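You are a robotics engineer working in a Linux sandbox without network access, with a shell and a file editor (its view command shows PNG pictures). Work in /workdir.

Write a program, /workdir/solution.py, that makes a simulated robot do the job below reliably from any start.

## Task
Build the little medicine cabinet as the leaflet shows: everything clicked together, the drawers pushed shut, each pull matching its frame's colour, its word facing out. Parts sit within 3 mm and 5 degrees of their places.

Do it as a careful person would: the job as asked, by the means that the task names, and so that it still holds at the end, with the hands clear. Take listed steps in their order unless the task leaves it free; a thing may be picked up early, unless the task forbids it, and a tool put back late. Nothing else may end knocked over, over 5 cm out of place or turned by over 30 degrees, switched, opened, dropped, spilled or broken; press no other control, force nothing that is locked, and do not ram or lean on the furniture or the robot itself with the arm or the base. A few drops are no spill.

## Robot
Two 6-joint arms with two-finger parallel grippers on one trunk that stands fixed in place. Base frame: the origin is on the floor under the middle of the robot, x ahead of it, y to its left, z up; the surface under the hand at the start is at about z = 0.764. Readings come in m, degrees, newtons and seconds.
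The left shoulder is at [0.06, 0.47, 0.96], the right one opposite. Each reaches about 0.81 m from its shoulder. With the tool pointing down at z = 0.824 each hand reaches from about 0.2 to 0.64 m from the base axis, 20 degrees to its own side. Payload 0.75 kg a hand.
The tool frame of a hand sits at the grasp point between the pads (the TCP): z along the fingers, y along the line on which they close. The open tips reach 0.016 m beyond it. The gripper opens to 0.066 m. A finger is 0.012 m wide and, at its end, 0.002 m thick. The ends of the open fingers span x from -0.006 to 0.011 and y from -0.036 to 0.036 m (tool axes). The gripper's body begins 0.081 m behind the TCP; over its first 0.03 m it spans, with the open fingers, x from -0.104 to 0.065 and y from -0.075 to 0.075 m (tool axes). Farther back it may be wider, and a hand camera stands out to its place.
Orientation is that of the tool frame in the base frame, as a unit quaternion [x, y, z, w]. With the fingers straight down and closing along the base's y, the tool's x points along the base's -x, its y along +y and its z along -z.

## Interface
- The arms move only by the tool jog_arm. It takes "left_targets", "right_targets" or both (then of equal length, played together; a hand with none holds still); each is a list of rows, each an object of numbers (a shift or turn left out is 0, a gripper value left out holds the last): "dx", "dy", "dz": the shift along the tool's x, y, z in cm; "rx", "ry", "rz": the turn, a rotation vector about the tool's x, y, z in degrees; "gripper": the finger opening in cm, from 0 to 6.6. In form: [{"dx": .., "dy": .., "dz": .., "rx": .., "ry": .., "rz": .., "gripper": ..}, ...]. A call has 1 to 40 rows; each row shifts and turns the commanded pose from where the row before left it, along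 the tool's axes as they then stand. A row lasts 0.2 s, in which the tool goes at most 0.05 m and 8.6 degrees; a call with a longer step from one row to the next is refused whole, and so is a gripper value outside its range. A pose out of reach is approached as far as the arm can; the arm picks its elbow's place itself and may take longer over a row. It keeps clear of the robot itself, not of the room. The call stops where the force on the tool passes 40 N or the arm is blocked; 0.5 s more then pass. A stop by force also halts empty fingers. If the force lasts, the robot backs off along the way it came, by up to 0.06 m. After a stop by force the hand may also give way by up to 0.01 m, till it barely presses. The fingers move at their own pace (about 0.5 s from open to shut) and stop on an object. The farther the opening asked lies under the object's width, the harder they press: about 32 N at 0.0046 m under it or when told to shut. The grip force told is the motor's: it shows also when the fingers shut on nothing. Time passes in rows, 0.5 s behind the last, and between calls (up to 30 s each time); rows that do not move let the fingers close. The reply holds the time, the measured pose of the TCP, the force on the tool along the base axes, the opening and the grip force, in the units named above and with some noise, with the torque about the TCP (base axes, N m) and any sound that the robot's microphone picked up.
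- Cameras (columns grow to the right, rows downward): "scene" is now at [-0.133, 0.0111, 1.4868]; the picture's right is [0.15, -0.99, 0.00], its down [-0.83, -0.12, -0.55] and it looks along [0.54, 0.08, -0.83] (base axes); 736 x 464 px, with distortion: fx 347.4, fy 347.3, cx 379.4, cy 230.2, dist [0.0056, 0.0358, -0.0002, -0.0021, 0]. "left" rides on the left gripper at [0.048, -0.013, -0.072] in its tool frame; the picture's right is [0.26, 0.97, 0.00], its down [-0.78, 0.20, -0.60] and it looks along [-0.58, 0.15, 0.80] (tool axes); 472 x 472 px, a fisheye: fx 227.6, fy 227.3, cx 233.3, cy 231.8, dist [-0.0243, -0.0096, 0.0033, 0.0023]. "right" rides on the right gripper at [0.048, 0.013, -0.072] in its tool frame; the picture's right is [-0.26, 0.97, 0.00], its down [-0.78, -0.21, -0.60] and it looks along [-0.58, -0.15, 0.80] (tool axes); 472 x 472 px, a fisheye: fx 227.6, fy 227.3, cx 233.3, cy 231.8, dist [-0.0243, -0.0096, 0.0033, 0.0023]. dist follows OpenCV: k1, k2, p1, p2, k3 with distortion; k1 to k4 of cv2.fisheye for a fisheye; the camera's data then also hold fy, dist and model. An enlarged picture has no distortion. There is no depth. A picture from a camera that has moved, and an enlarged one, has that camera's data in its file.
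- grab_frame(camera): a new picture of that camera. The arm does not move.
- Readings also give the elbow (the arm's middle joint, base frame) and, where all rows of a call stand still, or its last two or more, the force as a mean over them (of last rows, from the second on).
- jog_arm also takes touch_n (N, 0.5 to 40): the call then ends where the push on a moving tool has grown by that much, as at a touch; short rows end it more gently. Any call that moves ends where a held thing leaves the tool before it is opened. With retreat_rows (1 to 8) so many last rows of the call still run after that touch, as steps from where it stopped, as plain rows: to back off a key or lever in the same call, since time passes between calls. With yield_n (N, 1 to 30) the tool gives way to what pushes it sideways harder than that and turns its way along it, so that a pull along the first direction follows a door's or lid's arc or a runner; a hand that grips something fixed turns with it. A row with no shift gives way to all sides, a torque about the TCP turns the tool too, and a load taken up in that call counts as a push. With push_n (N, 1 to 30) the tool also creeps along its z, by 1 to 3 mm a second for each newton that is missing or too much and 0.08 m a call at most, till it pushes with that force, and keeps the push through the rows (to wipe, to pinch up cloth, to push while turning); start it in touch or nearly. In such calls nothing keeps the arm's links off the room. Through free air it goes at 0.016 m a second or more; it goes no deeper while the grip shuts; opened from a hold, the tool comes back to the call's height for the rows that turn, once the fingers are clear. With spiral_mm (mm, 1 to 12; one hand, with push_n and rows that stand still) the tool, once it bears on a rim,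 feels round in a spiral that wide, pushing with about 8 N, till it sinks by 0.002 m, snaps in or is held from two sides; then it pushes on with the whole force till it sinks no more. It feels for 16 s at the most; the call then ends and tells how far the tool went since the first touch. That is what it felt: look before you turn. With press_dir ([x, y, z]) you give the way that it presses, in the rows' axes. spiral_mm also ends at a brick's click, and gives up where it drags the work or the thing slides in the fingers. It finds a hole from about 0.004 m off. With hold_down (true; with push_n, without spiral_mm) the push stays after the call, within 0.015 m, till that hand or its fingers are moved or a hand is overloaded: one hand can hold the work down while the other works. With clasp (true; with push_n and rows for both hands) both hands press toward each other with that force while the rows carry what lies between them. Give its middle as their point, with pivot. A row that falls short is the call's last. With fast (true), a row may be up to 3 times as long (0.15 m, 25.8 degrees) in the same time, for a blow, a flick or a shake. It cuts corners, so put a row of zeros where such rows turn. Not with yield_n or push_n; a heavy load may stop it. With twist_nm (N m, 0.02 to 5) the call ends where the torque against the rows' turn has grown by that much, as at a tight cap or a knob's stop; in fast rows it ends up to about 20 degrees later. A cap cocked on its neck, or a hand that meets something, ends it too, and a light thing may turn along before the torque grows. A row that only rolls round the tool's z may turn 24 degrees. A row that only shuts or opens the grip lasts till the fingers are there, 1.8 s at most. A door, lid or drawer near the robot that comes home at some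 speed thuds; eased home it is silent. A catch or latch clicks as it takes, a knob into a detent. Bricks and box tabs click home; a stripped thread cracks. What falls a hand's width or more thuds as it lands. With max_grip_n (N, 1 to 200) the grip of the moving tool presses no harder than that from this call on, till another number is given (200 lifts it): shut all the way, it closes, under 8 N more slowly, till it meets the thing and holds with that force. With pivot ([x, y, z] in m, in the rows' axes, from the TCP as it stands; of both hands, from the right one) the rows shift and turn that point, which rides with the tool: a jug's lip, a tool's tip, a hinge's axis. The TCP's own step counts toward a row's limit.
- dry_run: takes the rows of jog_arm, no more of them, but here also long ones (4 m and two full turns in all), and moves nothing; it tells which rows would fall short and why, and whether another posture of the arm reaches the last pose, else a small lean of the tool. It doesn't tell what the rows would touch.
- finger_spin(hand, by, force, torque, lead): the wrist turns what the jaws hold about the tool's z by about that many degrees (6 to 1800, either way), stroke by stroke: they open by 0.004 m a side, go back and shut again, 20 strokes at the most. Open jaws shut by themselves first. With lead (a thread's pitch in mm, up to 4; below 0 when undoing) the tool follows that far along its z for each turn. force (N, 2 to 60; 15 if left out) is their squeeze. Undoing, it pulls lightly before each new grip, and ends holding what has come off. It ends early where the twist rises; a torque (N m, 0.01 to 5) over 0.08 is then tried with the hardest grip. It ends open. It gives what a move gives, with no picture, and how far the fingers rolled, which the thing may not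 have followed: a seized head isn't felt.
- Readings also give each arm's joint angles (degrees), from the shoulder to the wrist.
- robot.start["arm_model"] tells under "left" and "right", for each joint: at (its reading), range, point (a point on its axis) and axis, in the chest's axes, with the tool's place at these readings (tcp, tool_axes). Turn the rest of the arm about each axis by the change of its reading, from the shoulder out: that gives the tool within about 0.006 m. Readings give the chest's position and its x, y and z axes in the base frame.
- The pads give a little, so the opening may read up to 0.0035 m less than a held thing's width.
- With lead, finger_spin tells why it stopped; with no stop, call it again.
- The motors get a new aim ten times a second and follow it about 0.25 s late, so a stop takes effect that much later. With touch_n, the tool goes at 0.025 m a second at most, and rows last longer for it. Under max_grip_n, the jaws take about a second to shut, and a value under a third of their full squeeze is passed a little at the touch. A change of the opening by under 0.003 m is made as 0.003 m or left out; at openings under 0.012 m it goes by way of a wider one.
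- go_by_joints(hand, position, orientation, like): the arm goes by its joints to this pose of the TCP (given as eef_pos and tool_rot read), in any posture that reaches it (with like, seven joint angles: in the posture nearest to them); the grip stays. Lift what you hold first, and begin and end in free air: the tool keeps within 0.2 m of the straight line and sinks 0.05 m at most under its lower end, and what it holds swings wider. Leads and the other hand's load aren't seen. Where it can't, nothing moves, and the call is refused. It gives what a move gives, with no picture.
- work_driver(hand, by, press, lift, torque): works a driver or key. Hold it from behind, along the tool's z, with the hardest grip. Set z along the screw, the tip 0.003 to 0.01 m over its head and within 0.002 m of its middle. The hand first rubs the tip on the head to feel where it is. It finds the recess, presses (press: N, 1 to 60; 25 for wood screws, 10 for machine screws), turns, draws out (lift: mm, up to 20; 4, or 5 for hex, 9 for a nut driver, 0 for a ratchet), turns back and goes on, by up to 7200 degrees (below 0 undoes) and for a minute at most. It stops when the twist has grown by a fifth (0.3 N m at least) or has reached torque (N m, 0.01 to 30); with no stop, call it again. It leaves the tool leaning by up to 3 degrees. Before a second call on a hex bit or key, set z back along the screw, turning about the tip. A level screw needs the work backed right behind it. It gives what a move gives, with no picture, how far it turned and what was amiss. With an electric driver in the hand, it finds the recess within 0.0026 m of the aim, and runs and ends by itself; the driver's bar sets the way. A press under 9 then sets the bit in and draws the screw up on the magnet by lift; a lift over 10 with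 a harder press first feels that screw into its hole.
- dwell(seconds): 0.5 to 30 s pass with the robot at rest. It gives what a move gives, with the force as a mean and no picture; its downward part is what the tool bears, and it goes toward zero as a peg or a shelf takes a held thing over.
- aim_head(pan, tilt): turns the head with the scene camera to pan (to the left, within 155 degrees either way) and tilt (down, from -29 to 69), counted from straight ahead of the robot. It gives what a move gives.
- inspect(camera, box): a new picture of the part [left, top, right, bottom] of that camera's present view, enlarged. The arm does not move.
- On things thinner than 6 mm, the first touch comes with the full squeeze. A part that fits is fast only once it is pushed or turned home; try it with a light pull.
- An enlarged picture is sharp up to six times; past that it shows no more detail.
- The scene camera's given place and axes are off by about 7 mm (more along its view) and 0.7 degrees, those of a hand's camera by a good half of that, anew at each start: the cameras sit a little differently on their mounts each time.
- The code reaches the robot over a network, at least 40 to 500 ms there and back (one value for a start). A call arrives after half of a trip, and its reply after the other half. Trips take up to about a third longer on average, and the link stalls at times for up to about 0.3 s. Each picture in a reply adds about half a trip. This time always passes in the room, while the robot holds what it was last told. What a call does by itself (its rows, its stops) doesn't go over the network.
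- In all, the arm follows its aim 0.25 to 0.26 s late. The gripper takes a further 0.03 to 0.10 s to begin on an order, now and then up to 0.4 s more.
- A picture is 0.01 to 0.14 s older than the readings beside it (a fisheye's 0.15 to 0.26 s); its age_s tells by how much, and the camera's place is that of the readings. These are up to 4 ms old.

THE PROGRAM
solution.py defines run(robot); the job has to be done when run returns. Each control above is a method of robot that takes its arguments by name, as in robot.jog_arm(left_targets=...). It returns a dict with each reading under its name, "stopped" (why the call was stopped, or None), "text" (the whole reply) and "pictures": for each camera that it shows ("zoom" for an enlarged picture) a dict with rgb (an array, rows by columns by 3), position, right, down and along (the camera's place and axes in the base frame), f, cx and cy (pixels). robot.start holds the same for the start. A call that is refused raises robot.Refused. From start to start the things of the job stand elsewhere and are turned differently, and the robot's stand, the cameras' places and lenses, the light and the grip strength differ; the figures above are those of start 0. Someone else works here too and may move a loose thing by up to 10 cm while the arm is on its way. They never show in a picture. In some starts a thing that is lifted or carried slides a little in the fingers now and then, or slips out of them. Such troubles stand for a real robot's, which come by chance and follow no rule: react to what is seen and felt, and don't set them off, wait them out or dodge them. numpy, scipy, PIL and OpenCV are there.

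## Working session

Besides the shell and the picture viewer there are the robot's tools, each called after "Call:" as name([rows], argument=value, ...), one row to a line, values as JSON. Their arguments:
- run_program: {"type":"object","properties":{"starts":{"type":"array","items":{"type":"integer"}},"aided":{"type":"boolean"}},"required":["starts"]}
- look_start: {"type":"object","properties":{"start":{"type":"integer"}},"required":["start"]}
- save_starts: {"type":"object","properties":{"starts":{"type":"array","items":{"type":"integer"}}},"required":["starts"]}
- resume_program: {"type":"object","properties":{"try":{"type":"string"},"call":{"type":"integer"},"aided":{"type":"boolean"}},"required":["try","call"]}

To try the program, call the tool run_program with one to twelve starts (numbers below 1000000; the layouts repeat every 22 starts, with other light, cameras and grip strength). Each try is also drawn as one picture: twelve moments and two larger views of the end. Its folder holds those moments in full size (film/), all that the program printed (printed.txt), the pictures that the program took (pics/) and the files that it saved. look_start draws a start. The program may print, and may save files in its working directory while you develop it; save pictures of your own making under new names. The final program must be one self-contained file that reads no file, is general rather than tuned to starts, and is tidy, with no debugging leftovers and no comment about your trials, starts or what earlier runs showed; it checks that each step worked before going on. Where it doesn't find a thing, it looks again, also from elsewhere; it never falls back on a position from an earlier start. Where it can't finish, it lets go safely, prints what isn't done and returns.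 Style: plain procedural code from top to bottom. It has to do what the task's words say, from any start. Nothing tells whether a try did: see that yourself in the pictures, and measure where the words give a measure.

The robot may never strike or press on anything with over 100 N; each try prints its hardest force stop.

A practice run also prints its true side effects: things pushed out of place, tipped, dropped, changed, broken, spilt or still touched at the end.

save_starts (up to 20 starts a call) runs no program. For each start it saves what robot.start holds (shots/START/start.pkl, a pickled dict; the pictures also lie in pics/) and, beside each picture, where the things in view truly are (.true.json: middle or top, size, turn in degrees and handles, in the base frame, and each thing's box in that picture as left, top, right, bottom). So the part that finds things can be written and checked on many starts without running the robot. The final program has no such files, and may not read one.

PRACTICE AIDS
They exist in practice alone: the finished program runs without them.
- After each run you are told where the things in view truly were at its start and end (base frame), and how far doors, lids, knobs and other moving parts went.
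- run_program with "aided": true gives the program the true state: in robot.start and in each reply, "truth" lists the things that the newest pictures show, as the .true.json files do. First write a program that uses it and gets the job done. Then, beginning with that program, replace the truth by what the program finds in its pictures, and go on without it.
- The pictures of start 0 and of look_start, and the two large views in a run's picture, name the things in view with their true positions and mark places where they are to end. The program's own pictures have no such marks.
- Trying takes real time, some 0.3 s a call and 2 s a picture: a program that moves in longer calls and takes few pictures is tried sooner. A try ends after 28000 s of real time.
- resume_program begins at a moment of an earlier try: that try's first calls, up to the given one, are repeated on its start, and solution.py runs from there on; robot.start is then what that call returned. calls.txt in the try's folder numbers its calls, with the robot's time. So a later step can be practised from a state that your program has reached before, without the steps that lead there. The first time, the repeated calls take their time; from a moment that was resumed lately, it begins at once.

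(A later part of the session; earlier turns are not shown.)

```bash
cd /workdir && cat src/g_find.py src/h_plan.py
```

```text
# ---------------------------------------------------------------- finding the parts with the head's camera

BOARD = 773.0
WORK_AREA = block((200, 640), (-330, 660), (BOARD, BOARD + 50))
ON_FRONT, ON_BACK = spin((0, -90, 0)), spin((0, 90, 0))
RESTS = {"frame": [shift(z=55.3)], "top": [shift(z=5)], "drawer": [UPRIGHT],
         "handle": [UPRIGHT, shift(z=7.85) @ ON_FRONT],
         "pull": [shift(z=8) @ ON_FRONT, UPRIGHT, pose((0, 0, 21), turn((90, 0, 0)))]}


def make_parts():
    kit = [(colour + " frame", frame_shape(colour)) for colour in COLOURS]
    kit += [("top", top_shape()), ("handle", handle_shape())]
    kit += [(count + " drawer", drawer_shape()) for count in ("first", "second", "third")]
    kit += [(colour + " pull", pull_shape(colour)) for colour in COLOURS]
    return {name: SimpleNamespace(name=name, kind=name.split()[-1], shape=shape, middle=middle_of(shape), place=None,
                                  grasps=grasps_of(name.split()[-1], shape), level=None) for name, shape in kit}


def cabinet():
    """The blue frame with all that has been fitted to it."""
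    return state.parts["blue frame"]


def slot(level, out=0):
    return shift(-58 - out, 0, 50 * level - 46.5)


def drawers_in_cabinet(but=None):
    return [(drawer.shape, slot(level, drawer.out)) for level, drawer in state.drawers.items() if level != but]


def placed(things, place):
    return [(shape, place @ seat) for shape, seat in things]


def on_plane(picture, pixels, height):
    """Points at this height that an enlarged picture of the head's camera shows at these pixels."""
    rays = np.c_[(np.atleast_2d(pixels) - (picture["cx"], picture["cy"])) / picture["f"], np.ones(len(np.atleast_2d(pixels)))]
    rays = rays @ state.head[:3, :3].T
    return state.head[:3, 3] + rays * (height - state.head[2, 3]) / rays[:, 2:]


def find_board(picture):
    """Corners of the wooden board."""
    wood = cv2.morphologyEx(np.uint8(colour_maps(picture)["wood"] > 0.5), cv2.MORPH_OPEN, np.ones((5, 5), np.uint8))
    count, labels, stats, _ = cv2.connectedComponentsWithStats(cv2.morphologyEx(wood, cv2.MORPH_CLOSE, np.ones((9, 9), np.uint8)))
    if count < 2:
        raise Stuck("the kit's board is not in view")
    pixels = np.argwhere(labels == 1 + stats[1:, cv2.CC_STAT_AREA].argmax())[:, ::-1]
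    corners = cv2.boxPoints(cv2.minAreaRect(np.float32(on_plane(picture, pixels, BOARD)[:, :2])))
    return np.c_[corners, np.full(4, BOARD)]


def inside_board(points):
    """How far points lie within the board's outline."""
    edges = unit(np.roll(state.board, -1, 0) - state.board)
    inward = np.cross(Z, edges)
    inward *= np.sign(inward[0] @ (state.board.mean(0) - state.board[0]))
    return (points @ inward.T - (state.board * inward).sum(1)).min(-1)


def resting_trust(place, across, upright):
    """How far a thing that rests on the board may be from a guess, along and about each of its own axes."""
    vertical = np.abs(place[2, :3]) > 0.7
    return np.r_[np.where(vertical, upright[0], across[0]), np.where(vertical, across[1], upright[1])]


def guesses_at(picture, part, pixel):
    """The poses in which the part's outline best covers a patch of its colour."""
    to_camera, middle = inv(state.head), part.middle
    size = norm(np.ptp(around(part.shape, UPRIGHT, 0), axis=0))
    guesses = []
    for rest in RESTS[part.kind]:
        row = []
        for yaw in range(0, 180 if part.kind in ("top", "pull") else 360, 10):
            place = shift(z=BOARD) @ spin(yaw * Z) @ rest
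            height = apply(place, middle)[2]
            place[:3, 3] += on_plane(picture, pixel, height)[0] - apply(place, middle)
            seen, score = centre_by_colour(picture, part.shape, to_camera @ place, 0.3 * size)
            place[:3, 3] += on_plane(picture, project(picture, apply(seen, middle)), height)[0] - apply(place, middle)
            row.append((score, place))
        scores = np.array([score for score, _ in row])
        guesses += [guess for k, guess in enumerate(row) if guess[0] >= scores.take(range(k - 3, k + 4), mode="wrap").max()]
    return [place for _, place in sorted(guesses, key=lambda guess: -guess[0])[:5]]


def search(parts):
    """Looks for parts all over the board. Those that are not found get no place."""
    for part in parts:
        part.place = None
    wide = photograph("scene", apply(inv(state.head), WORK_AREA))
    state.board = find_board(wide)
    height, width = wide["rgb"].shape[:2]
    near = inside_board(on_plane(wide, np.argwhere(np.ones((height, width)))[:, ::-1], BOARD + 12)).reshape(height, width)
    per_mm = wide["f"] / norm(state.board.mean(0) - state.head[:3, 3])
    for kinds, radius, margin in ((("frame",), 35, 20), (("drawer", "top"), 35, 0), (("handle",), 8, 60), (("pull",), 6, 60)):
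        for colour in sorted({part.shape["colours"][0] for part in parts if part.kind in kinds}):
            wanted = [part for part in parts if part.kind in kinds and part.shape["colours"][0] == colour]
            unexplained = colour_maps(wide)[colour] * (near > -margin)
            for _ in range(len(wanted) + 4):
                for shape, place in known_things():
                    for mask in silhouettes(wide, shape, inv(state.head) @ place).values():
                        unexplained = unexplained * (1 - cv2.dilate(mask, np.ones((5, 5), np.uint8)))
                _, strength, _, pixel = cv2.minMaxLoc(cv2.GaussianBlur(unexplained, (0, 0), radius * per_mm))
                missing = {part.kind: part for part in wanted[::-1] if part.place is None}
                if not missing or strength < 0.2:
                    break
                if not identify(wide, pixel, missing.values()):
                    cv2.circle(unexplained, pixel, int(1.5 * radius * per_mm + 5), 0, -1)


def known_things(but=None):
    return [(part.shape, part.place) for part in state.parts.values() if part.place is not None and part is not but]


def identify(wide, pixel, parts):
    """Takes a close look at a patch of colour and gives the part that fits it its place."""
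    guesses = [(part, guess) for part in parts for guess in guesses_at(wide, part, pixel)]
    part, guess = guesses[0]
    picture = photograph("scene", around(part.shape, inv(state.head) @ guess, 22))
    fits = []
    for part, guess in guesses:
        trust = resting_trust(guess, (20, 20), state.head_doubt)
        spread = resting_trust(guess, (5, 10) if part.kind in ("handle", "pull") else (12, 6), (3, 0.7))
        fits.append((*look("scene", part.shape, guess, spread, known_things(), picture, trust)[:2], part))
    place, share, part = max(fits, key=lambda fit: fit[1])
    if share > 0.6:
        part.place, part.picture = right_way_round(picture, state.head, part, place), picture
    return share > 0.6


def right_way_round(picture, camera, part, place):
    """Of the poses in which a pull has the same outline, the one that its seam, holes and word show."""
    if part.kind != "pull":
        return place
    middle = pose(middle_of(part.shape))
    spots = np.array(block(np.arange(-6, 6.1, 0.4), np.arange(-18, 18.1, 0.6), (-10.6, 10.6))
                     + block((-8, 8), np.arange(-18, 18.1, 0.6), np.arange(-8.4, 8.5, 0.4)))
    faces = np.where(np.abs(spots) == (8, 0.1, 10.6), np.sign(spots), 0)
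    view = inv(camera) @ place @ middle
    pixels = project(picture, apply(view, spots))
    facing = (faces * unit(inv(view)[:3, 3] - spots)).sum(1)
    shade = -np.log(sample(picture["rgb"].astype(np.float32), pixels).sum(1) + 30)
    weight = np.where(facing > 0.2, facing, 0)
    for face in np.unique(faces, axis=0):
        on_face = (faces == face).all(1)
        shade[on_face] -= np.median(shade[on_face])
    options = []
    for flip in (UPRIGHT, spin(180 * X), spin(180 * Y), spin(180 * Z)):
        x, y, z = (apply(flip, spots) + middle[:3, 3]).T
        holes = (z < 0.1) & (np.abs(x) < 3) & (np.abs(np.abs(y) - 11) < 3)
        seam = np.exp(-((z - 9.5) / 0.6) ** 2)
        word = (x < -7.9) & (np.abs(z - 13.5) < 2.3) & (np.abs(y) < 16)
        misfit = np.clip(shade, -0.15, 0.6) - 0.5 * holes - 0.25 * seam - 0.35 * word
        options.append((weight @ misfit ** 2, place @ middle @ flip @ inv(middle)))
    note("faces", sorted(round(cost / weight.sum() * 1000, 1) for cost, _ in options))
    return min(options, key=lambda option: option[0])[1]


def level_head():
    """Corrects the height and tilt of the head's camera so that the large parts stand level on the board."""
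    large = [part for part in state.parts.values() if part.kind in ("frame", "top", "drawer") and part.place is not None]
    centre = state.board.mean(0)

    def correction(values):
        return pose(centre + values[0] * Z, turn((*values[1:], 0))) @ pose(-centre)

    def misfit(values):
        feet = [correction(values) @ part.place @ inv(RESTS[part.kind][0]) for part in large]
        return np.r_[np.ravel([(foot[2, 3] - BOARD, *(200 * foot[2, :2])) for foot in feet]), values / (10, 1, 1)]

    fix = correction(least_squares(misfit, np.zeros(3), loss="soft_l1").x)
    state.head, state.head_doubt = fix @ state.head, (0.7, 0.4)
    state.board = apply(fix, state.board) * (1, 1, 0) + BOARD * Z
    for part in large:
        foot = fix @ part.place @ inv(RESTS[part.kind][0])
        ray = (foot - state.head)[:3, 3]
        guess = pose(foot[:3, 3] + ray * (BOARD - foot[2, 3]) / ray[2], turn(heading(foot) * Z)) @ RESTS[part.kind][0]
        trust = resting_trust(guess, (20, 20), state.head_doubt)
        part.place = look("scene", part.shape, guess, resting_trust(guess, (3, 2), (1, 0.4)), known_things(part), part.picture, trust)[0]
        part.picture = None


def look_for(part, shape, screens):
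    """Looks with the head's camera whether a part is near its place."""
    upright = (0.7, 0.4) if part is cabinet() else (3, 3)
    spread, trust = resting_trust(part.place, (5, 4), upright), resting_trust(part.place, (20, 20), upright)
    place, share, _ = look("scene", shape, part.place, spread, screens + hands(), None, trust, astray=25)
    if share > 0.68:
        part.place = place
    return share > 0.68


def check_cabinet():
    """Measures where the cabinet stands. Returns whether it is still near its place."""
    whole = cabinet()
    found = look_for(whole, join(state.body), known_things(whole) + placed(drawers_in_cabinet(), whole.place))
    whole.place = shift(*whole.place[:2, 3], BOARD) @ spin(heading(whole.place) * Z) @ RESTS["frame"][0]
    return found


def check_drawers(camera):
    """Measures how far the cabinet's drawers are out. Returns the levels of those that the camera shows.

    The head's camera tells only large changes. A drawer that it misses becomes a loose part again.
    """
    whole, coarse, shown = cabinet(), camera == "scene", []
    picture = photograph(camera, apply(inv(eye(camera)), around(whole.shape, whole.place, 25)))
    others = known_things(whole) + (hands() if coarse else hand_and_load(camera))
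    body, share, _ = look(camera, join(state.body), whole.place, (2, 0.5) if coarse else (6, 2),
                          others + placed(drawers_in_cabinet(), whole.place), picture, (3, 1) if coarse else (15, 4))
    for level, drawer in sorted(state.drawers.items(), reverse=True) * int(share > 0.55):
        screens = others + placed(state.body + drawers_in_cabinet(level), body)
        if share_shown(camera, picture, drawer.shape, body @ slot(level, drawer.out), screens) is None:
            continue
        best = 0.55, None
        for out in (drawer.out, *range(0, 110 if coarse else 25, 12)):
            place, share, doubt = look(camera, drawer.shape, body @ slot(level, out), (5, 1, 1, 0.5, 1, 0.5),
                                       screens, picture, (10, 1, 1, 0.5, 1, 0.5))
            if share > best[0] and (coarse or doubt[0, 0] < 0.5):
                best = share, -gap_between(body @ slot(level), place)[0]
            if share > 0.7:
                break
        note("drawer", camera, level, *best, np.sqrt(doubt[0, 0]))
        if best[1] is not None:
            shown.append(level)
            if not coarse or abs(best[1] - drawer.out) > 5:
                drawer.out = max(best[1], 0)
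        elif coarse:
            state.parts[drawer.name], drawer.place = state.drawers.pop(level), None
    note("truth", "small drawer", "blue drawer frame")
    whole.shape = join(state.body + drawers_in_cabinet())
    return shown


def refresh():
    """Checks with the head's camera that the parts are where they were, and looks for those that are not."""
    if not is_held(cabinet()):
        if cabinet().place is None or not check_cabinet():
            search([cabinet()])
            if cabinet().place is None or not check_cabinet():
                raise Stuck("the blue frame is not found")
        if state.drawers:
            check_drawers("scene")
    wide = photograph("scene", apply(inv(state.head), WORK_AREA))
    for part in state.parts.values():
        if part.place is not None and part is not cabinet() and not is_held(part):
            share = share_shown("scene", wide, part.shape, part.place, known_things(part))
            if share is not None and share < 0.7 and not look_for(part, part.shape, known_things(part)):
                part.place = None
    lost = [part for part in state.parts.values() if part.place is None]
    note("lost", [part.name for part in lost])
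    if lost:
        search(lost)


def share_shown(camera, picture, shape, place, screens):
    """The share of a shape's edges that a picture shows in place, or None if the shape is hidden."""
    to_camera = inv(eye(camera))
    found = edge_evidence(picture, shape, to_camera @ place, placed(screens, to_camera), 3)
    if found is None or found[2].sum() < 30:
        return None
    note("there", shape["colours"][0], (found[1].max(1) > 0.2).sum() / found[2].sum())
    return (found[1].max(1) > 0.2).sum() / found[2].sum()

# ---------------------------------------------------------------- keeping clear

FAR = 30.0
PARKED = np.array([0, -25, 112, 0, 93, 0.0])
ELBOW_ROOM = make_shape("none", [(block((-205, 60), (-70, 70), (-60, 0)), 0)], 10)


def distance(shape, points):
    """How near points come to a shape (never more than they truly do, and at most FAR)."""
    if "planes" not in shape:
        shape["planes"] = np.concatenate(shape["solids"])
        shape["starts"] = np.cumsum([0] + [len(planes) for planes in shape["solids"][:-1]])
        shape["bounds"] = around(shape, UPRIGHT, FAR)[[0, -1]]
    points = points[((points > shape["bounds"][0]) & (points < shape["bounds"][1])).all(1)]
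    if len(points) == 0:
        return FAR
    heights = points @ shape["planes"][:, :3].T + shape["planes"][:, 3]
    return min(FAR, np.maximum.reduceat(heights, shape["starts"], axis=1).min())


def room_for(shape, place, things):
    """How near a shape comes to any of the things."""
    room = FAR
    for other, other_place in things:
        relative = inv(other_place) @ place
        room = min(room, distance(other, apply(relative, shape["edges"][:, :3])),
                   distance(shape, apply(inv(relative), other["edges"][:, :3])))
    return room


def room_over_board(points):
    """Tall things may stand beside and behind the board: how near points come to that space."""
    funnel = inside_board(points) + 22 + 0.35 * (points[:, 2] - BOARD)
    return np.maximum(funnel, state.board[:, 0].mean() - points[:, 0]).min()


def room_over_stand(points):
    """How near points come to the plate on which the arms stand."""
    return np.maximum(points[..., 0] - 192, points[..., 2] - 837).min(-1)


def room_for_arm(hand, q, opening, things):
    place, shape = true_tool(hand, q), hand_shape(opening)
    elbow, wrist, _ = arm_points(hand, q)
    forearm = np.linspace(wrist, elbow, 12)
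    room = min(room_for(shape, place, things), room_over_board(apply(place, np.concatenate(shape["corners"]))),
               room_over_stand(apply(place, shape["edges"][:, :3])),
               apply(place, np.concatenate(shape["corners"][2:]))[:, 2].min() - BOARD)
    for other, other_place in things:
        low, high = around(other, UPRIGHT, 0)[[0, -1]]
        points = apply(inv(other_place), forearm)
        room = min(room, norm(points - np.clip(points, low, high), axis=1).min() - 42)
    return room


def room_on_way(hand, q):
    """Free room round the arm and what it carries."""
    load, place, opening = state.held[hand], true_tool(hand, q), round(state.gap[hand])
    things = known_things(load) + [(hand_shape(66), tool(other_hand(hand)))]
    room = min(room_for_arm(hand, q, opening, things), place[2, 3] + 16 * place[2, 2] - BOARD)
    if load is not None:
        place = place @ inv(load.grip)
        corners = around(load.shape, place, 0)
        room = min(room, room_for(load.shape, place, things), room_over_board(corners), room_over_stand(corners),
                   corners[:, 2].min() - BOARD)
    return room


def raised(hand, q, height, inward):
    place = true_tool(hand, q)
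    way = height * Z + inward * unit((SHOULDER[hand] - place[:3, 3]) * (1, 1, 0))
    return np.clip(joints_to(hand, pose(way) @ place), LOW + 4, HIGH - 4)


def travel(hand, goal, opening=None):
    """Moves through free air to these joint angles, by the shortest way that keeps well clear."""
    start = state.joints[hand]
    heights = [tool_at(hand, q)[2, 3] for q in (start, goal)]
    ways = [[goal]]
    for level in (870, 910, 960, 1010, 1060, 1110):
        ways += [[raised(hand, q, max(level - height, 0), inward) for q, height in zip((start, goal), heights)] + [goal]
                 for inward in (0, 60, 130) if level > min(heights)]
    ends = [(true_tool(hand, q)[:3, 3], room_on_way(hand, q)) for q in (start, goal)]
    best = None
    for way in ways:
        path = [start]
        for q in way:
            path += straight_path(hand, path[-1], q, 25, 6) + [q]
        cost = len(path)
        for q in path[1:-1]:
            if best is not None and cost > best[0]:
                break
            wanted = min(22, *(room + 0.25 * norm(true_tool(hand, q)[:3, 3] - end) for end, room in ends))
            cost += 0.3 * max(wanted - room_on_way(hand, q), 0) ** 2
        if best is None or cost < best[0]:
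            best = cost, path
        if best[0] == len(best[1]):
            break
    note("travel", hand, len(best[1]), best[0] - len(best[1]), best[0] > len(best[1]) + 30 and [int(room_on_way(hand, q)) for q in best[1]])
    if best[0] - len(best[1]) > 400:
        raise Stuck(f"the {hand} arm finds no clear way")
    follow(hand, best[1][1:], opening)


# ---------------------------------------------------------------- choosing grasps

def grasp_at(point, approach, closing, depth):
    """The tool's pose with a point between its pads, `depth` behind the fingertips."""
    return pose(point, np.c_[np.cross(closing, approach), closing, approach]) @ shift(-3.5, 0, depth - 16)


def grasps_of(kind, shape):
    """The ways to hold a part: the tool's pose on it, the width held, the opening to come with, and a cost."""
    slight, wide = range(-30, 31, 15), range(-50, 51, 10)
    if kind == "frame":
        holds = [((0, y, -8), Y, -Z, slight, 14, 4, 24, 0) for y in (-54, 54)] + [((56, 0, -8), X, -Z, slight, 14, 4, 24, 0.3)]
    elif kind == "top":
        holds = [((k, 53.85 * side, 11), Y, -Z, slight, 4.5, 4.3, 22, abs(k) / 50) for side in (-1, 1) for k in (-28, 0, 28)]
        holds += [((55.85 * side, k, 11), X, -Z, slight, 4.5, 4.3, 22, abs(k) / 50) for side in (-1, 1) for k in (-28, 0, 28)]
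    elif kind == "drawer":
        holds = [((x, y, 29), Y, -Z, wide, 10, 2.8, 20, 0) for x in (14, 22, 32, 45) for y in (-49.6, 49.6)]
        holds += [((x, 0, z), X, -Z, slight, 10, 3, 20, 0.3) for x, z in ((108.8, 25), (-1.6, 33))]
    elif kind == "handle":
        holds = [((0, 0, 35.6), X, -Z, wide, 8, 15, 34, 0)]
    else:
        holds = [((0, 0, 10.6), Y, -Z, np.add.outer(range(0, 360, 90), (0, 20, 42, 48, 70)).ravel(), 3, 42, 56, 0),
                 ((0, 0, 10.6), X, -Z, range(0, 360, 30), 4, 16, 28, 0.5),
                 ((0, 0, 10.6), Z, X, range(0, 360, 30), 4, 21, 33, 0.5)]
    grasps = [SimpleNamespace(pose=grasp_at(point, turn(angle * axis) @ approach, side * axis, depth),
                              width=width, opening=opening, cost=cost)
              for point, axis, approach, angles, depth, width, opening, cost in holds for angle in angles for side in (-1, 1)]
    return [grasp for grasp in grasps if room_for(hand_shape(grasp.opening), grasp.pose, [(shape, UPRIGHT)]) > 1.2]


def strain(hand, tools, opening=56):
    """How awkward it is for an arm to have its tool in these poses."""
    q = joints_to(hand, tools)
    tight = np.maximum((15, 15, 25, 25, 22, 25) - np.minimum(q - LOW, HIGH - q), 0) / 20
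    cost = (tight ** 2).sum(-1) + (q[..., 3] / 130) ** 2 + (q[..., 5] / 260) ** 2 + 1.5 * (1 + tools[..., 2, 2])
    body = np.concatenate(hand_shape(opening)["corners"][4:]) @ np.swapaxes(tools[..., :3, :3], -1, -2) + tools[..., None, :3, 3]
    return np.where(within_limits(q, 5) & (body[..., 2].min(-1) > BOARD + 4) & (room_over_stand(body) > 3), cost, np.inf)


def approach_cost(hand, target, opening, back, things):
    """What speaks against having the tool in a pose and moving it away by each of the ways `back`."""
    q = joints_to(hand, np.array([pose(way) @ target for way in [0 * Z] + back]))
    if not within_limits(q, 1).all():
        return np.inf
    room = min(room_for_arm(hand, angles, opening, things) for angles in q)
    return np.inf if room < 2.5 else 0.1 * max(12 - room, 0)


def free_spots(part, things):
    """Poses in which the part can rest on the board, well clear of the other things."""
    low, high = state.board.min(0), state.board.max(0)
    free = np.ones((1200, 1200), np.uint8)
    for shape, place in things + [(ELBOW_ROOM, cabinet().place)] * (part is not cabinet()):
        corners = apply(place, np.concatenate(shape["corners"]))[:, 1::-1] + (400, 0)
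        cv2.fillConvexPoly(free, cv2.convexHull(np.int32(corners)), 0)
    free = cv2.distanceTransform(free, cv2.DIST_L2, 5)
    step = 25 if part.kind in ("frame", "top", "drawer") else 40
    points = np.array(block(np.arange(low[0], high[0], step), np.arange(low[1], high[1], step), [BOARD]))
    spots = []
    for rest in RESTS[part.kind][:2]:
        for yaw in range(0, 360, 30):
            place = spin(yaw * Z) @ pose(apply(rest, middle_of(part.shape)) * (-1, -1, 0)) @ rest
            outline = points[:, None] + apply(place, part.shape["edges"][::5, :3])
            room = np.minimum(inside_board(outline) + 5, sample(free, outline[..., 1::-1] + (400, 0))).min(1)
            spots += [pose(point) @ place for point in points[room > 15]]
    return spots


def plan(part, goals):
    """The first move that brings a part to one of the goals, setting it down on the way if the grip has to change.

    A goal has a place, the way by which the part would leave it, and a cost. Returns the hand,
    the grasp, where to put the part, the goal if that is one, and the cost of all moves.
    """
    things = known_things(part)
    grasps = part.grasps + [SimpleNamespace(**{**vars(part.grasp), "pose": part.grip}) for _ in range(is_held(part))]
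    holds = [(hand, grasp) for hand in SHOULDER for grasp in grasps]
    for moves in (1, 2, 3):
        if moves < 3:
            places = np.array([part.place] + [goal.place for goal in goals] + (free_spots(part, things) if moves > 1 else []))
            tools = places[:, None] @ np.array([grasp.pose for grasp in grasps])
            cost = np.hstack([strain(hand, tools) for hand in SHOULDER]) + [grasp.cost for _, grasp in holds]
            is_goal = (np.arange(len(places)) - 1) // len(goals) == 0
            cost[is_goal] += [[goal.cost] for goal in goals]
            checked = set()
            if is_held(part):
                cost[0] = [0 if state.held[hand] is part and grasp is grasps[-1] else np.inf for hand, grasp in holds]
                checked.add((0, cost[0].argmin()))
        for _ in range(1500):
            value, choices = np.where(is_goal, 0.0, np.inf), []
            for _ in range(moves):
                onward = cost + value[:, None]
                total = cost + onward.min(0)
                choices.append((total.argmin(1), onward.argmin(0)))
                start_value, value = total[0].min(), np.r_[np.inf, np.where(is_goal, np.inf, total.min(1))[1:]]
            if start_value == np.inf:
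                break
            route, here = [], 0
            for hold_from, place_for in choices[::-1]:
                hold = hold_from[here]
                route += [(here, hold), (place_for[hold], hold)]
                here = place_for[hold]
            fresh = [stop for stop in route if stop not in checked]
            if not fresh:
                note("plan", part.name, moves, start_value, len(checked), [(holds[h][0], np.int32((places[p] @ holds[h][1].pose)[:3, 3]).tolist(), np.int32(joints_to(holds[h][0], places[p] @ holds[h][1].pose)).tolist()) for p, h in route])
                return *holds[route[0][1]], places[route[1][0]], goals[route[1][0] - 1] if moves == 1 else None, start_value + 5 * moves
            for index, hold in fresh:
                checked.add((index, hold))
                hand, grasp = holds[hold]
                target = places[index] @ grasp.pose
                way_out = goals[index - 1].way_out if is_goal[index] else 35 * Z
                back = [-30 * target[:3, 2], way_out / 2, way_out]
                cost[index, hold] += approach_cost(hand, target, grasp.opening, back, things)
    raise Stuck(f"no way found to take the {part.name} to its place")
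```

```bash
cd /workdir && cat src/i_hand.py src/j_fit.py
```

```text
# ---------------------------------------------------------------- getting ready

def park(hand):
    if np.abs(state.joints[hand] - PARKED).max() > 4:
        travel(hand, PARKED)


def survey():
    """Finds all parts with the head's camera, the arms out of its way."""
    parts = list(state.parts.values())
    search([part for part in parts if part.kind in ("frame", "drawer", "top")])
    level_head()
    search([part for part in parts if part.kind in ("handle", "pull")])
    for part in parts:
        note("found", part.name, None if part.place is None else part.place[:3, 3], None if part.place is None else turn_vector(part.place))


def get_to_know(hand):
    """Looks at the board from several sides to learn where the hand and its camera truly are."""
    places = sorted((place[:3, 3] for _, place in known_things()), key=lambda point: norm(point - SHOULDER[hand]))
    mounted = False
    for index, roll, lean in ((1, 0, -10), (3, 50, 10), (5, -40, 0), (2, 20, 25), (4, -20, -20), (0, 0, 10)):
        way = (places[index % len(places)] - SHOULDER[hand]) * (1, 1, 0)
        point = SHOULDER[hand] * (1, 1, 0) + unit(way) * np.clip(norm(way) - 30, 330, 500) + (BOARD + 170) * Z
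        view = pose(point, turn(np.degrees(np.arctan2(way[1], way[0])) * Z) @ turn((180 - lean) * Y)) @ spin(roll * Z)
        travel(hand, joints_to(hand, view), 66)
        mounted = mounted or find_mount(hand)
        take_bearings(hand)
        if mounted and len(state.sightings[hand]) >= 3:
            return
    raise Stuck(f"the {hand} hand's camera does not find the parts")


def prepare():
    for hand in SHOULDER:
        follow(hand, joint_path(hand, state.joints[hand], PARKED))
    take_readings(state.robot.aim_head(pan=14, tilt=50))
    state.lens["scene"] = photograph("scene")
    state.head, state.head_doubt = camera_pose(state.lens["scene"]), (8, 1)
    survey()
    for hand in SHOULDER:
        get_to_know(hand)
        park(hand)
    state.ready = True


# ---------------------------------------------------------------- taking and setting down

def hover(hand, target, way, opening=None):
    """Brings the hand near a pose and makes sure of where it is."""
    park(other_hand(hand))
    travel(hand, np.clip(joints_to(hand, pose(way) @ target), LOW, HIGH))
    if opening is not None:
        set_grip(hand, opening)
    take_bearings(hand)


def check_grip(hand):
    part = state.held[hand]
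    if not max(part.grasp.width - 3.5, 0.8) < state.gap[hand] < part.grasp.width + 3:
        raise Stuck(f"the {part.name} is not in the fingers")


def look_at_load(hand, picture=None):
    """Measures how the held part sits in the fingers. Returns whether it is seen there."""
    part = state.held[hand]
    picture = picture or photograph(hand, around(part.shape, inv(eye(hand)) @ part.place, 10))
    check_grip(hand)
    free = np.abs(part.grip[:3, :3])
    best = 0.55, None
    for slide, tilt in ((3, 3), (7, 14)):
        spread, trust = (np.r_[free @ (k * slide, 1.5, k * slide), free @ (2, k * tilt, 2)] for k in (1, 2.3))
        place, share, _ = look(hand, part.shape, part.place, spread, hand_and_load(hand)[:1] + known_things(part), picture, trust)
        best = max(best, (share, place), key=lambda fit: fit[0])
        if share > 0.75:
            break
    if best[1] is not None:
        part.place, part.grip = best[1], inv(best[1]) @ tool(hand)
    return best[1] is not None


def pick(hand, part, grasp):
    back = -(part.place @ grasp.pose)[:3, 2]
    hover(hand, part.place @ grasp.pose, 45 * unit(back + Z), grasp.opening)
    trust = resting_trust(part.place, (20, 20), (2, 1))
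    place, share, _ = look(hand, part.shape, part.place, (4, 3), known_things(part) + hand_and_load(hand), None, trust, 12)
    if share < 0.65:
        raise Stuck(f"the {part.name} is not where it was")
    part.place = place
    target = place @ grasp.pose
    move_through(hand, [pose(18 * back) @ target])
    for _ in range(3):
        if norm(move_through(hand, [target], 5)) < 1.5:
            break
    set_grip(hand, 0)
    note("gap", state.gap[hand])
    part.grip, part.grasp = inv(place) @ tool(hand), grasp
    part.grip[:3, 3] -= part.grip[:3, 1] * (part.grip[:3, 1] @ (part.grip - grasp.pose)[:3, 3])
    state.held[hand] = part
    check_grip(hand)
    glide(hand, 45 * Z, free=False)
    if not look_at_load(hand):
        raise Stuck(f"the {part.name} is not seen in the fingers")
    note("grip", gap_between(grasp.pose, part.grip))


def let_go(hand):
    """Opens the fingers and takes them away."""
    part, state.held[hand] = state.held[hand], None
    set_grip(hand, part.grasp.opening)
    glide(hand, -38 * tool(hand)[:3, 2] + 8 * Z, 6)


def set_down(hand, place):
    part = state.held[hand]
    hover(hand, place @ part.grip, 40 * Z)
    look_at_load(hand)
    follow(hand, straight_path(hand, state.joints[hand], above(hand, place @ part.grip, 5), 8))
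    lower(hand, (part.place - place)[2, 3] + 2)
    let_go(hand)
    trust = resting_trust(place, (20, 20), (2, 1))
    part.place, share, _ = look(hand, part.shape, place, (4, 4), known_things(part) + hand_and_load(hand), None, trust, 12)
    if share < 0.65:
        part.place = place
        raise Stuck(f"the {part.name} is not where it was set down")


def fetch(part, goals):
    """Takes a part in a grip with which it can be brought to one of the goals. Returns the hand and that goal."""
    for _ in range(6):
        hand, grasp, place, goal, _ = plan(part, goals)
        if not is_held(part):
            pick(hand, part, grasp)
        if goal is not None:
            return hand, goal
        set_down(hand, place)
        note("save", "set down")
    raise Stuck(f"the {part.name} cannot be taken the right way")


def put_at(part, places):
    """Sets a part down at whichever of these places is nearest and easiest."""
    goals = [SimpleNamespace(place=place, way_out=35 * Z, cost=norm(gap_between(part.place, place)) / 150) for place in places]
    if not goals:
        raise Stuck(f"there is no room for the {part.name}")
    hand, goal = fetch(part, goals)
    set_down(hand, goal.place)
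    park(hand)


# ---------------------------------------------------------------- fitting parts together

# How far from its seat a part first meets the cabinet, and how far it may then be off to the side.
ENTRY = {"frame": (5.3, 0.7), "top": (5, 0.7), "handle": (9.7, 0.6), "pull": (8.6, 0.4)}


def about_point(covariance, shape, place):
    """The covariance of a shape's pose, for the origin of the frame in which the shape has that place."""
    lever = carried(place @ pose(middle_of(shape)))
    return lever @ covariance @ lever.T


def watch(hand, part, goal):
    """Brings a free hand's camera to where it sees, from the side, a part meet the cabinet. Returns whether it can."""
    things = known_things() + [(hand_shape(round(state.gap[other_hand(hand)])), tool(other_hand(hand)))]
    corners = apply(goal, part.shape["edges"][::len(part.shape["edges"]) // 25, :3])
    point, side = apply(goal, part.middle * (part.kind != "drawer")), np.sign(-SHOULDER[hand][1])
    options = []
    for yaw, slope, reach, dip in product((45, 60, 75, 90), (15, 25, 35, 45), (200, 250, 300), (26, 40, 55)):
        swing = turn((heading(goal if part.kind in ("drawer", "pull") else UPRIGHT) + side * yaw) * Z)
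        camera = point - reach * swing @ turn(slope * Y) @ X
        view = pose(camera, swing @ turn((90 + slope + dip) * Y)) @ pose(-state.mount[hand][:3, 3])
        options.append((strain(hand, view) + abs(yaw - 70) / 40 + slope / 40 + reach / 200, camera, view))
    best = np.inf, None
    for cost, camera, view in sorted(options, key=lambda option: option[0]):
        if cost >= best[0]:
            break
        screens = [solid @ inv(place) for shape, place in things if shape is not part.shape for solid in shape["solids"]]
        cost += 3 * np.mean(first_hit(screens, camera, corners)[0] < 0.97)
        cost += 0.3 * max(25 - room_for_arm(hand, joints_to(hand, view), 66, things), 0)
        if cost < best[0]:
            best = cost, view
    if best[1] is None:
        return False
    note("watch", hand, best[0], np.int32(best[1][:3, 3]), np.int32(joints_to(hand, best[1])))
    travel(hand, joints_to(hand, best[1]), 66)
    take_bearings(hand)
    return True


def sight(hand, cameras, goal, seat, base):
    """Corrects the pose that the held part is to get, and its grip, from how the cameras see it beside its base.

    cameras: for each, where on the cabinet it last saw the seat.
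    base: the shape that has the seat, its place on the cabinet, and the cabinet's other pieces.
    """
    part = state.held[hand]
    shape, base_seat, others = base
    points = np.r_[around(part.shape, part.place, 10), around(part.shape, goal, 20)]
    pictures = {camera: photograph(camera, None if camera == hand else apply(inv(eye(camera)), points)) for camera in cameras}
    check_grip(hand)
    if hand in cameras:
        look_at_load(hand, pictures[hand])
        cameras[hand] = inv(cabinet().place) @ goal
    relative = inv(goal) @ part.place
    for spread in ((5, 4), (1.5, 1.5)):
        information, pull = np.diag(np.repeat((6.0, 5.0), 3) ** -2), np.zeros(6)
        for camera, picture in pictures.items():
            seen_goal = cabinet().place @ cameras[camera]
            seen = part.place if camera == hand else seen_goal @ moved(relative, inv(information) @ pull)
            screens = placed(others, seen_goal @ inv(seat))
            screens += hand_and_load(hand)[:1] if camera == hand else [(hand_shape(round(state.gap[hand])), seen @ part.grip)]
            found, share, base_doubt = look(camera, shape, seen_goal @ inv(seat) @ base_seat, (spread[0], 1),
                                            screens + [(part.shape, seen)], picture, (6, 1.5))
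            if share < 0.55:
                continue
            found_goal = found @ inv(base_seat) @ seat
            cameras[camera] = inv(cabinet().place) @ found_goal
            seen, share, part_doubt = look(camera, part.shape, seen if camera == hand else found_goal @ inv(seen_goal) @ seen,
                                           (0.5, 1) if camera == hand else spread, screens + [(shape, found)], picture, (6, 5))
            if share < 0.55:
                continue
            ray = np.r_[seen[:3, :3].T @ (seen - eye(camera))[:3, 3], 0, 0, 0]
            doubt = about_point(part_doubt, part.shape, UPRIGHT) + about_point(base_doubt, shape, inv(seen) @ found)
            doubt += np.diag(np.repeat((0.2, 0.3 + 1.2 * (camera == hand)), 3) ** 2) + np.outer(ray, ray) * 0.004 ** 2
            gap = gap_between(relative, inv(found_goal) @ seen)
            note("sight", camera, gap, np.sqrt(np.diag(doubt)))
            information += inv(doubt)
            pull += inv(doubt) @ gap
        if not pull.any():
            raise Stuck(f"the place for the {part.name} is not seen")
        relative = moved(relative, inv(information) @ pull)
    note("relative", gap_between(UPRIGHT, relative), np.sqrt(np.diag(inv(information))))
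    held = pose(rotation=goal[:3, :3] @ relative[:3, :3])
    held[:3, 3] = (tool(hand) - held @ part.grip)[:3, 3]
    part.place, part.grip = held, inv(held) @ tool(hand)
    return held @ inv(relative)


def cabinet_stays():
    before = cabinet().place
    if not check_cabinet() or norm((cabinet().place - before)[:3, 3]) > 15:
        raise Stuck("the cabinet is no longer where it was")


def drop_in(hand, seat, base):
    """Lowers the held part onto its base till it has caught there, and presses it home if it is a small one."""
    part = state.held[hand]
    entry, fine = ENTRY[part.kind]
    hover(hand, cabinet().place @ seat @ part.grip, (entry + 22) * Z)
    look_at_load(hand)
    cameras = [other_hand(hand)] * watch(other_hand(hand), part, shift(z=entry) @ cabinet().place @ seat)
    cameras = dict.fromkeys(cameras + ["scene"] + [hand] * (part.kind == "pull"), seat)
    cabinet_stays()
    goal = sight(hand, cameras, cabinet().place @ seat, seat, base)
    state.snapped = False
    for _ in range(8):
        follow(hand, straight_path(hand, state.joints[hand], joints_to(hand, shift(z=entry + 14) @ goal @ part.grip), 8))
        follow(hand, straight_path(hand, state.joints[hand], above(hand, shift(z=entry) @ goal @ part.grip, 5), 4))
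        goal = sight(hand, cameras, goal, seat, base)
        note("truth", part.name.split()[0], "blue drawer frame")
        foot = inv(part.grip) @ shift(z=-50 * (part.kind == "frame"))
        if np.abs(gap_between(goal, part.place)[[0, 1, 3, 4, 5]]).max() > 3.5:
            continue
        line_up(hand, shift(z=entry) @ goal @ part.grip, foot, fine)
        lower(hand, (part.place - goal)[2, 3] - entry + 6)
        note("lowered", gap_between(shift(z=entry) @ goal, part.place), state.force[hand])
        if state.snapped:
            return
        goal = sight(hand, cameras, goal, seat, base)
        note("truth", part.name.split()[0], "blue drawer frame")
        miss = gap_between(shift(z=entry) @ goal, part.place)
        if miss[2] < -2 and norm(miss[:2]) < 2.5:
            if part.kind in ("frame", "top"):
                return
            press(hand, unit(0.2 * (part.kind == "pull") * cabinet().place[:3, 0] - Z))
            if state.snapped:
                return
    raise Stuck(f"the {part.name} does not go into its place")


def run_up(hand, goal):
    """Brings the held drawer's back end close before the middle of the frame's opening."""
    part, end, offset = state.held[hand], shift(x=110), np.zeros(6)
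    for _ in range(6):
        move_through(hand, [moved(goal @ shift(x=x) @ end, offset) @ inv(end) @ part.grip for x in (-127, -114)], 5)
        miss = gap_between(goal @ shift(x=-114) @ end, part.place @ end)
        note("miss", miss)
        if (np.abs(miss) < (2.5, 1.3, 0.8, 1, 1.2, 1.2)).all():
            return
        offset -= 0.3 * miss


def slide_in(hand, level, short):
    """Carries the held drawer into its frame, till it is about `short` of being shut. Returns how far it is out."""
    part, seat, base = state.held[hand], slot(level) @ shift(z=1.9), (cabinet().shape, UPRIGHT, [])
    hover(hand, cabinet().place @ seat @ shift(x=-126) @ part.grip, 4 * Z)
    look_at_load(hand)
    cameras = [other_hand(hand)] * watch(other_hand(hand), part, cabinet().place @ seat @ shift(x=-115))
    cameras = dict.fromkeys(cameras + ["scene", hand], seat)
    cabinet_stays()
    goal = sight(hand, cameras, cabinet().place @ seat, seat, base)
    move_through(hand, [goal @ shift(x=x) @ part.grip for x in (-126, -116)], 5)
    try:
        for _ in range(10):
            goal = sight(hand, cameras, goal, seat, base)
            out = -gap_between(goal, part.place)[0]
            note("truth", "small drawer", "blue drawer frame")
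            if out < short + 4:
                return out
            if out > 107:
                run_up(hand, goal)
                glide(hand, (-gap_between(goal, part.place)[0] - 102) * goal[:3, 0], 2, free=False)
            else:
                move_through(hand, [goal @ shift(x=-max(out - 26, short)) @ part.grip], 4, free=False)
            before = cabinet().place
            check_cabinet()
            goal = cabinet().place @ inv(before) @ goal
        raise Stuck(f"the {part.name} does not go into its frame")
    except Stuck:
        move_through(hand, [goal @ shift(x=-126) @ part.grip], 5, free=False)
        raise


def fingertip_pose(point, direction, back):
    """The hand and tool pose that best bring the shut fingertips to a point, along a direction, from `back` before it."""
    tips, options = np.concatenate(finger_shape(0)["corners"]), []
    for lean, yaw, roll in product(range(0, 61, 10), range(0, 360, 15), range(0, 360, 45)):
        approach = turn(yaw * Z) @ turn(-lean * Y) @ -Z
        if (lean or not yaw) and approach @ direction > 0.3:
            target = grasp_at(point, approach, turn(roll * approach) @ turn(yaw * Z) @ Y, 0)
            target = pose(-((apply(target, tips[tips[:, 2] > 0]) - point) @ direction).max() * direction) @ target
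            options += [(strain(hand, target) + 3 * (1 - approach @ direction), hand, target) for hand in SHOULDER]
    best = np.inf, None, None
    for cost, hand, target in sorted(options, key=lambda option: option[0]):
        if cost >= best[0]:
            break
        cost += approach_cost(hand, pose(-5 * direction) @ target, 0, [-back * direction / 2, -back * direction], known_things())
        if cost < best[0]:
            best = cost, hand, target
    note("fingertip", best[1], best[0], best[1] and np.int32(joints_to(best[1], best[2])), best[1] and best[2][:3, 2])
    return best[1:]
```

```bash
cd /workdir && cat src/k_job.py
```

```text
# ---------------------------------------------------------------- the leaflet's steps

STACK = {"green frame": 50, "yellow frame": 100, "top": 100, "handle": 102.5}
PULL_SEAT = shift(-14, 0, 3.5)
SHUT = 1.7


def loose(name):
    if state.parts[name].place is None:
        raise Stuck(f"the {name} is not found")
    return state.parts[name]


def press_from_above(part):
    """Presses on the middle of a frame's floor, or of the top, till it snaps in."""
    hand, target = fingertip_pose(apply(part.place, (0, 0, -46.5 if part.kind == "frame" else 2.5)), -Z, 60)
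    if hand is None:
        raise Stuck(f"no hand reaches the {part.name} to press on it")
    hover(hand, target, 75 * Z, 0)
    cabinet_stays()
    move_through(hand, [shift(z=8) @ target])
    lower(hand, (tool(hand) - target)[2, 3] + 3)
    press(hand, -Z)
    glide(hand, 75 * Z)


def stack_on(name):
    """Clicks a frame, the top or the handle onto the cabinet."""
    part = loose(name)
    seats = [shift(z=STACK[name]) @ spin(yaw * Z) for yaw in (0, 180) if yaw == 0 or part.kind != "frame"]
    hand, goal = fetch(part, [SimpleNamespace(seat=seat, place=cabinet().place @ seat, way_out=35 * Z, cost=0) for seat in seats])
    drop_in(hand, goal.seat, (cabinet().shape, UPRIGHT, []))
    let_go(hand)
    part.place = shift(z=2) @ cabinet().place @ goal.seat
    if not state.snapped:
        press_from_above(part)
    note("truth", part.kind, "blue drawer frame")
    if not state.snapped:
        raise Stuck(f"the {name} did not click in")
    del state.parts[name]
    state.body.append((part.shape, goal.seat))
    cabinet().shape = join(state.body)
    cabinet().grasps = [SimpleNamespace(**{**vars(grasp), "pose": goal.seat @ grasp.pose}) for grasp in part.grasps]


def drawer_goals(level):
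    """Where the hand may let a drawer go. One that is left far out tips, unless the board is close below it."""
    place = cabinet().place
    return [SimpleNamespace(place=place @ slot(level, short), way_out=(short - 126) * place[:3, 0], cost=short / 30, short=short)
            for short in (34, 44, 54, 66, 80) if short < 60 or level == 0]


def put_in_drawer(level):
    """Puts whichever drawer is easiest to take into a frame. One that has its pull goes only into that pull's frame."""
    drawers = [part for part in state.parts.values() if part.kind == "drawer"]
    options = []
    for part in [part for part in drawers if part.level == level] or [part for part in drawers if part.level is None]:
        with suppress(Stuck):
            options.append((plan(loose(part.name), drawer_goals(level))[-1], part))
    if not options:
        raise Stuck("no drawer is found that can be put in")
    part = min(options, key=lambda option: option[0])[1]
    hand, goal = fetch(part, drawer_goals(level))
    part.out = slide_in(hand, level, goal.short)
    state.drawers[level] = state.parts.pop(part.name)
    cabinet().shape = join(state.body + drawers_in_cabinet())
    let_go(hand)


def push_shut(level):
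    """Pushes a drawer in by its front or its pull, as far as the hand can."""
    drawer, inward = state.drawers[level], cabinet().place[:3, 0]
    out, spot = drawer.out, (-3.3, 0, 26) if drawer.level is None else (-22, 0, 17)
    for left in (0, 0.3 * out, 0.6 * out):
        drawer.out = left
        cabinet().shape = join(state.body + drawers_in_cabinet())
        hand, target = fingertip_pose(apply(cabinet().place @ slot(level, left), spot), inward, out - left + 12)
        if hand is not None:
            break
    drawer.out = out
    cabinet().shape = join(state.body + drawers_in_cabinet())
    if hand is None:
        raise Stuck(f"no hand reaches the {drawer.name} to push it shut")
    start = pose((left - out - 12) * inward) @ target
    hover(hand, start, 30 * Z - 5 * inward, 0)
    cabinet_stays()
    move_through(hand, [start], 6)
    move_through(hand, [pose(-4 * inward) @ target], 4, free=False)
    move_through(hand, [pose(2.5 * inward) @ target], 1.5, free=False)
    note("pushed", (tool(hand) - target)[:3, 3], state.force[hand])
    drawer.out, state.inspected = left, False
    glide(hand, -20 * inward + 20 * Z)
    check_drawers(hand)


def fit_pull(level):
    """Clicks the pull of a frame's colour onto the ledge of its drawer."""
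    part, drawer = loose(COLOURS[level] + " pull"), state.drawers[level]
    seat = slot(level, drawer.out)
    hand, _ = fetch(part, [SimpleNamespace(place=cabinet().place @ seat @ PULL_SEAT, way_out=35 * Z, cost=0)])
    drop_in(hand, seat @ PULL_SEAT, (drawer.shape, seat, state.body + drawers_in_cabinet(level)))
    del state.parts[part.name]
    drawer.shape, drawer.level = join([(drawer.shape, UPRIGHT), (part.shape, PULL_SEAT)]), level
    cabinet().shape = join(state.body + drawers_in_cabinet())
    let_go(hand)
    check_drawers(hand)


def inspect_drawers(levels):
    """Looks from the side whether the drawers are shut."""
    shown = []
    for hand in ("right", "left"):
        if not set(levels) <= set(shown) and watch(hand, state.drawers[1], cabinet().place @ slot(1) @ shift(z=20)):
            shown += check_drawers(hand)
            park(hand)
    if not set(levels) <= set(shown):
        raise Stuck("the drawers' fronts are not seen")
    state.inspected = True


def steps_left():
    """What is still to do, in the leaflet's order: the words for each step, its function and what that takes."""
    steps = [(f"click the {name} on", stack_on, name) for name in STACK if name in state.parts]
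    for level, colour in enumerate(COLOURS):
        if level not in state.drawers:
            steps.append((f"put a drawer into the {colour} frame", put_in_drawer, level))
        if level not in state.drawers or state.drawers[level].out > SHUT:
            steps.append((f"push the drawer in the {colour} frame shut", push_shut, level))
        if colour + " pull" in state.parts:
            steps.append((f"click the {colour} pull on", fit_pull, level))
    return steps + [("check that all drawers are shut", inspect_drawers, range(3))] * (not state.inspected)


# ---------------------------------------------------------------- keeping the work in order

def within_reach(place):
    """Whether the hands can do all steps on a cabinet that stands here."""
    return 432 < place[0, 3] < 525 and 20 < place[1, 3] < 310 and abs(heading(place)) < 12


def make_room(step):
    """Sets down what a hand still holds, brings the cabinet within reach, or clears the board before it.

    Returns whether something had to be moved.
    """
    whole = cabinet()
    others = [part for part in state.parts.values() if part is not whole and part.place is not None]
    for part in others:
        if is_held(part):
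            put_at(part, free_spots(part, known_things(part)))
            return True
    if is_held(whole) or (step not in (push_shut, inspect_drawers) and not within_reach(whole.place)):
        put_at(whole, [spot for spot in free_spots(whole, known_things(whole))
                       if all(within_reach(shift(k, k) @ spot) for k in (-12, 12))])
        return True
    for part in others:
        if step is not stack_on and room_for(part.shape, part.place, [(ELBOW_ROOM, whole.place)]) < 0:
            put_at(part, free_spots(part, known_things(part)))
            return True
    return False


def clear_hands():
    """Takes both hands out of the way, with what they still hold."""
    for hand in sorted(SHOULDER, key=lambda hand: state.held[hand] is not None):
        part = state.held[hand]
        if part is not None:
            try:
                check_grip(hand)
            except Stuck:
                let_go(hand)
        park(hand)


def do_job():
    for _ in range(60):
        try:
            if not state.ready:
                prepare()
            clear_hands()
            refresh()
            note("save", "refreshed")
            if not steps_left():
                return
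            _, step, what = steps_left()[0]
            note("step", _)
            if not make_room(step):
                step(what)
        except (Stuck, state.robot.Refused) as trouble:
            print(trouble)
            note("trouble", trouble)
```

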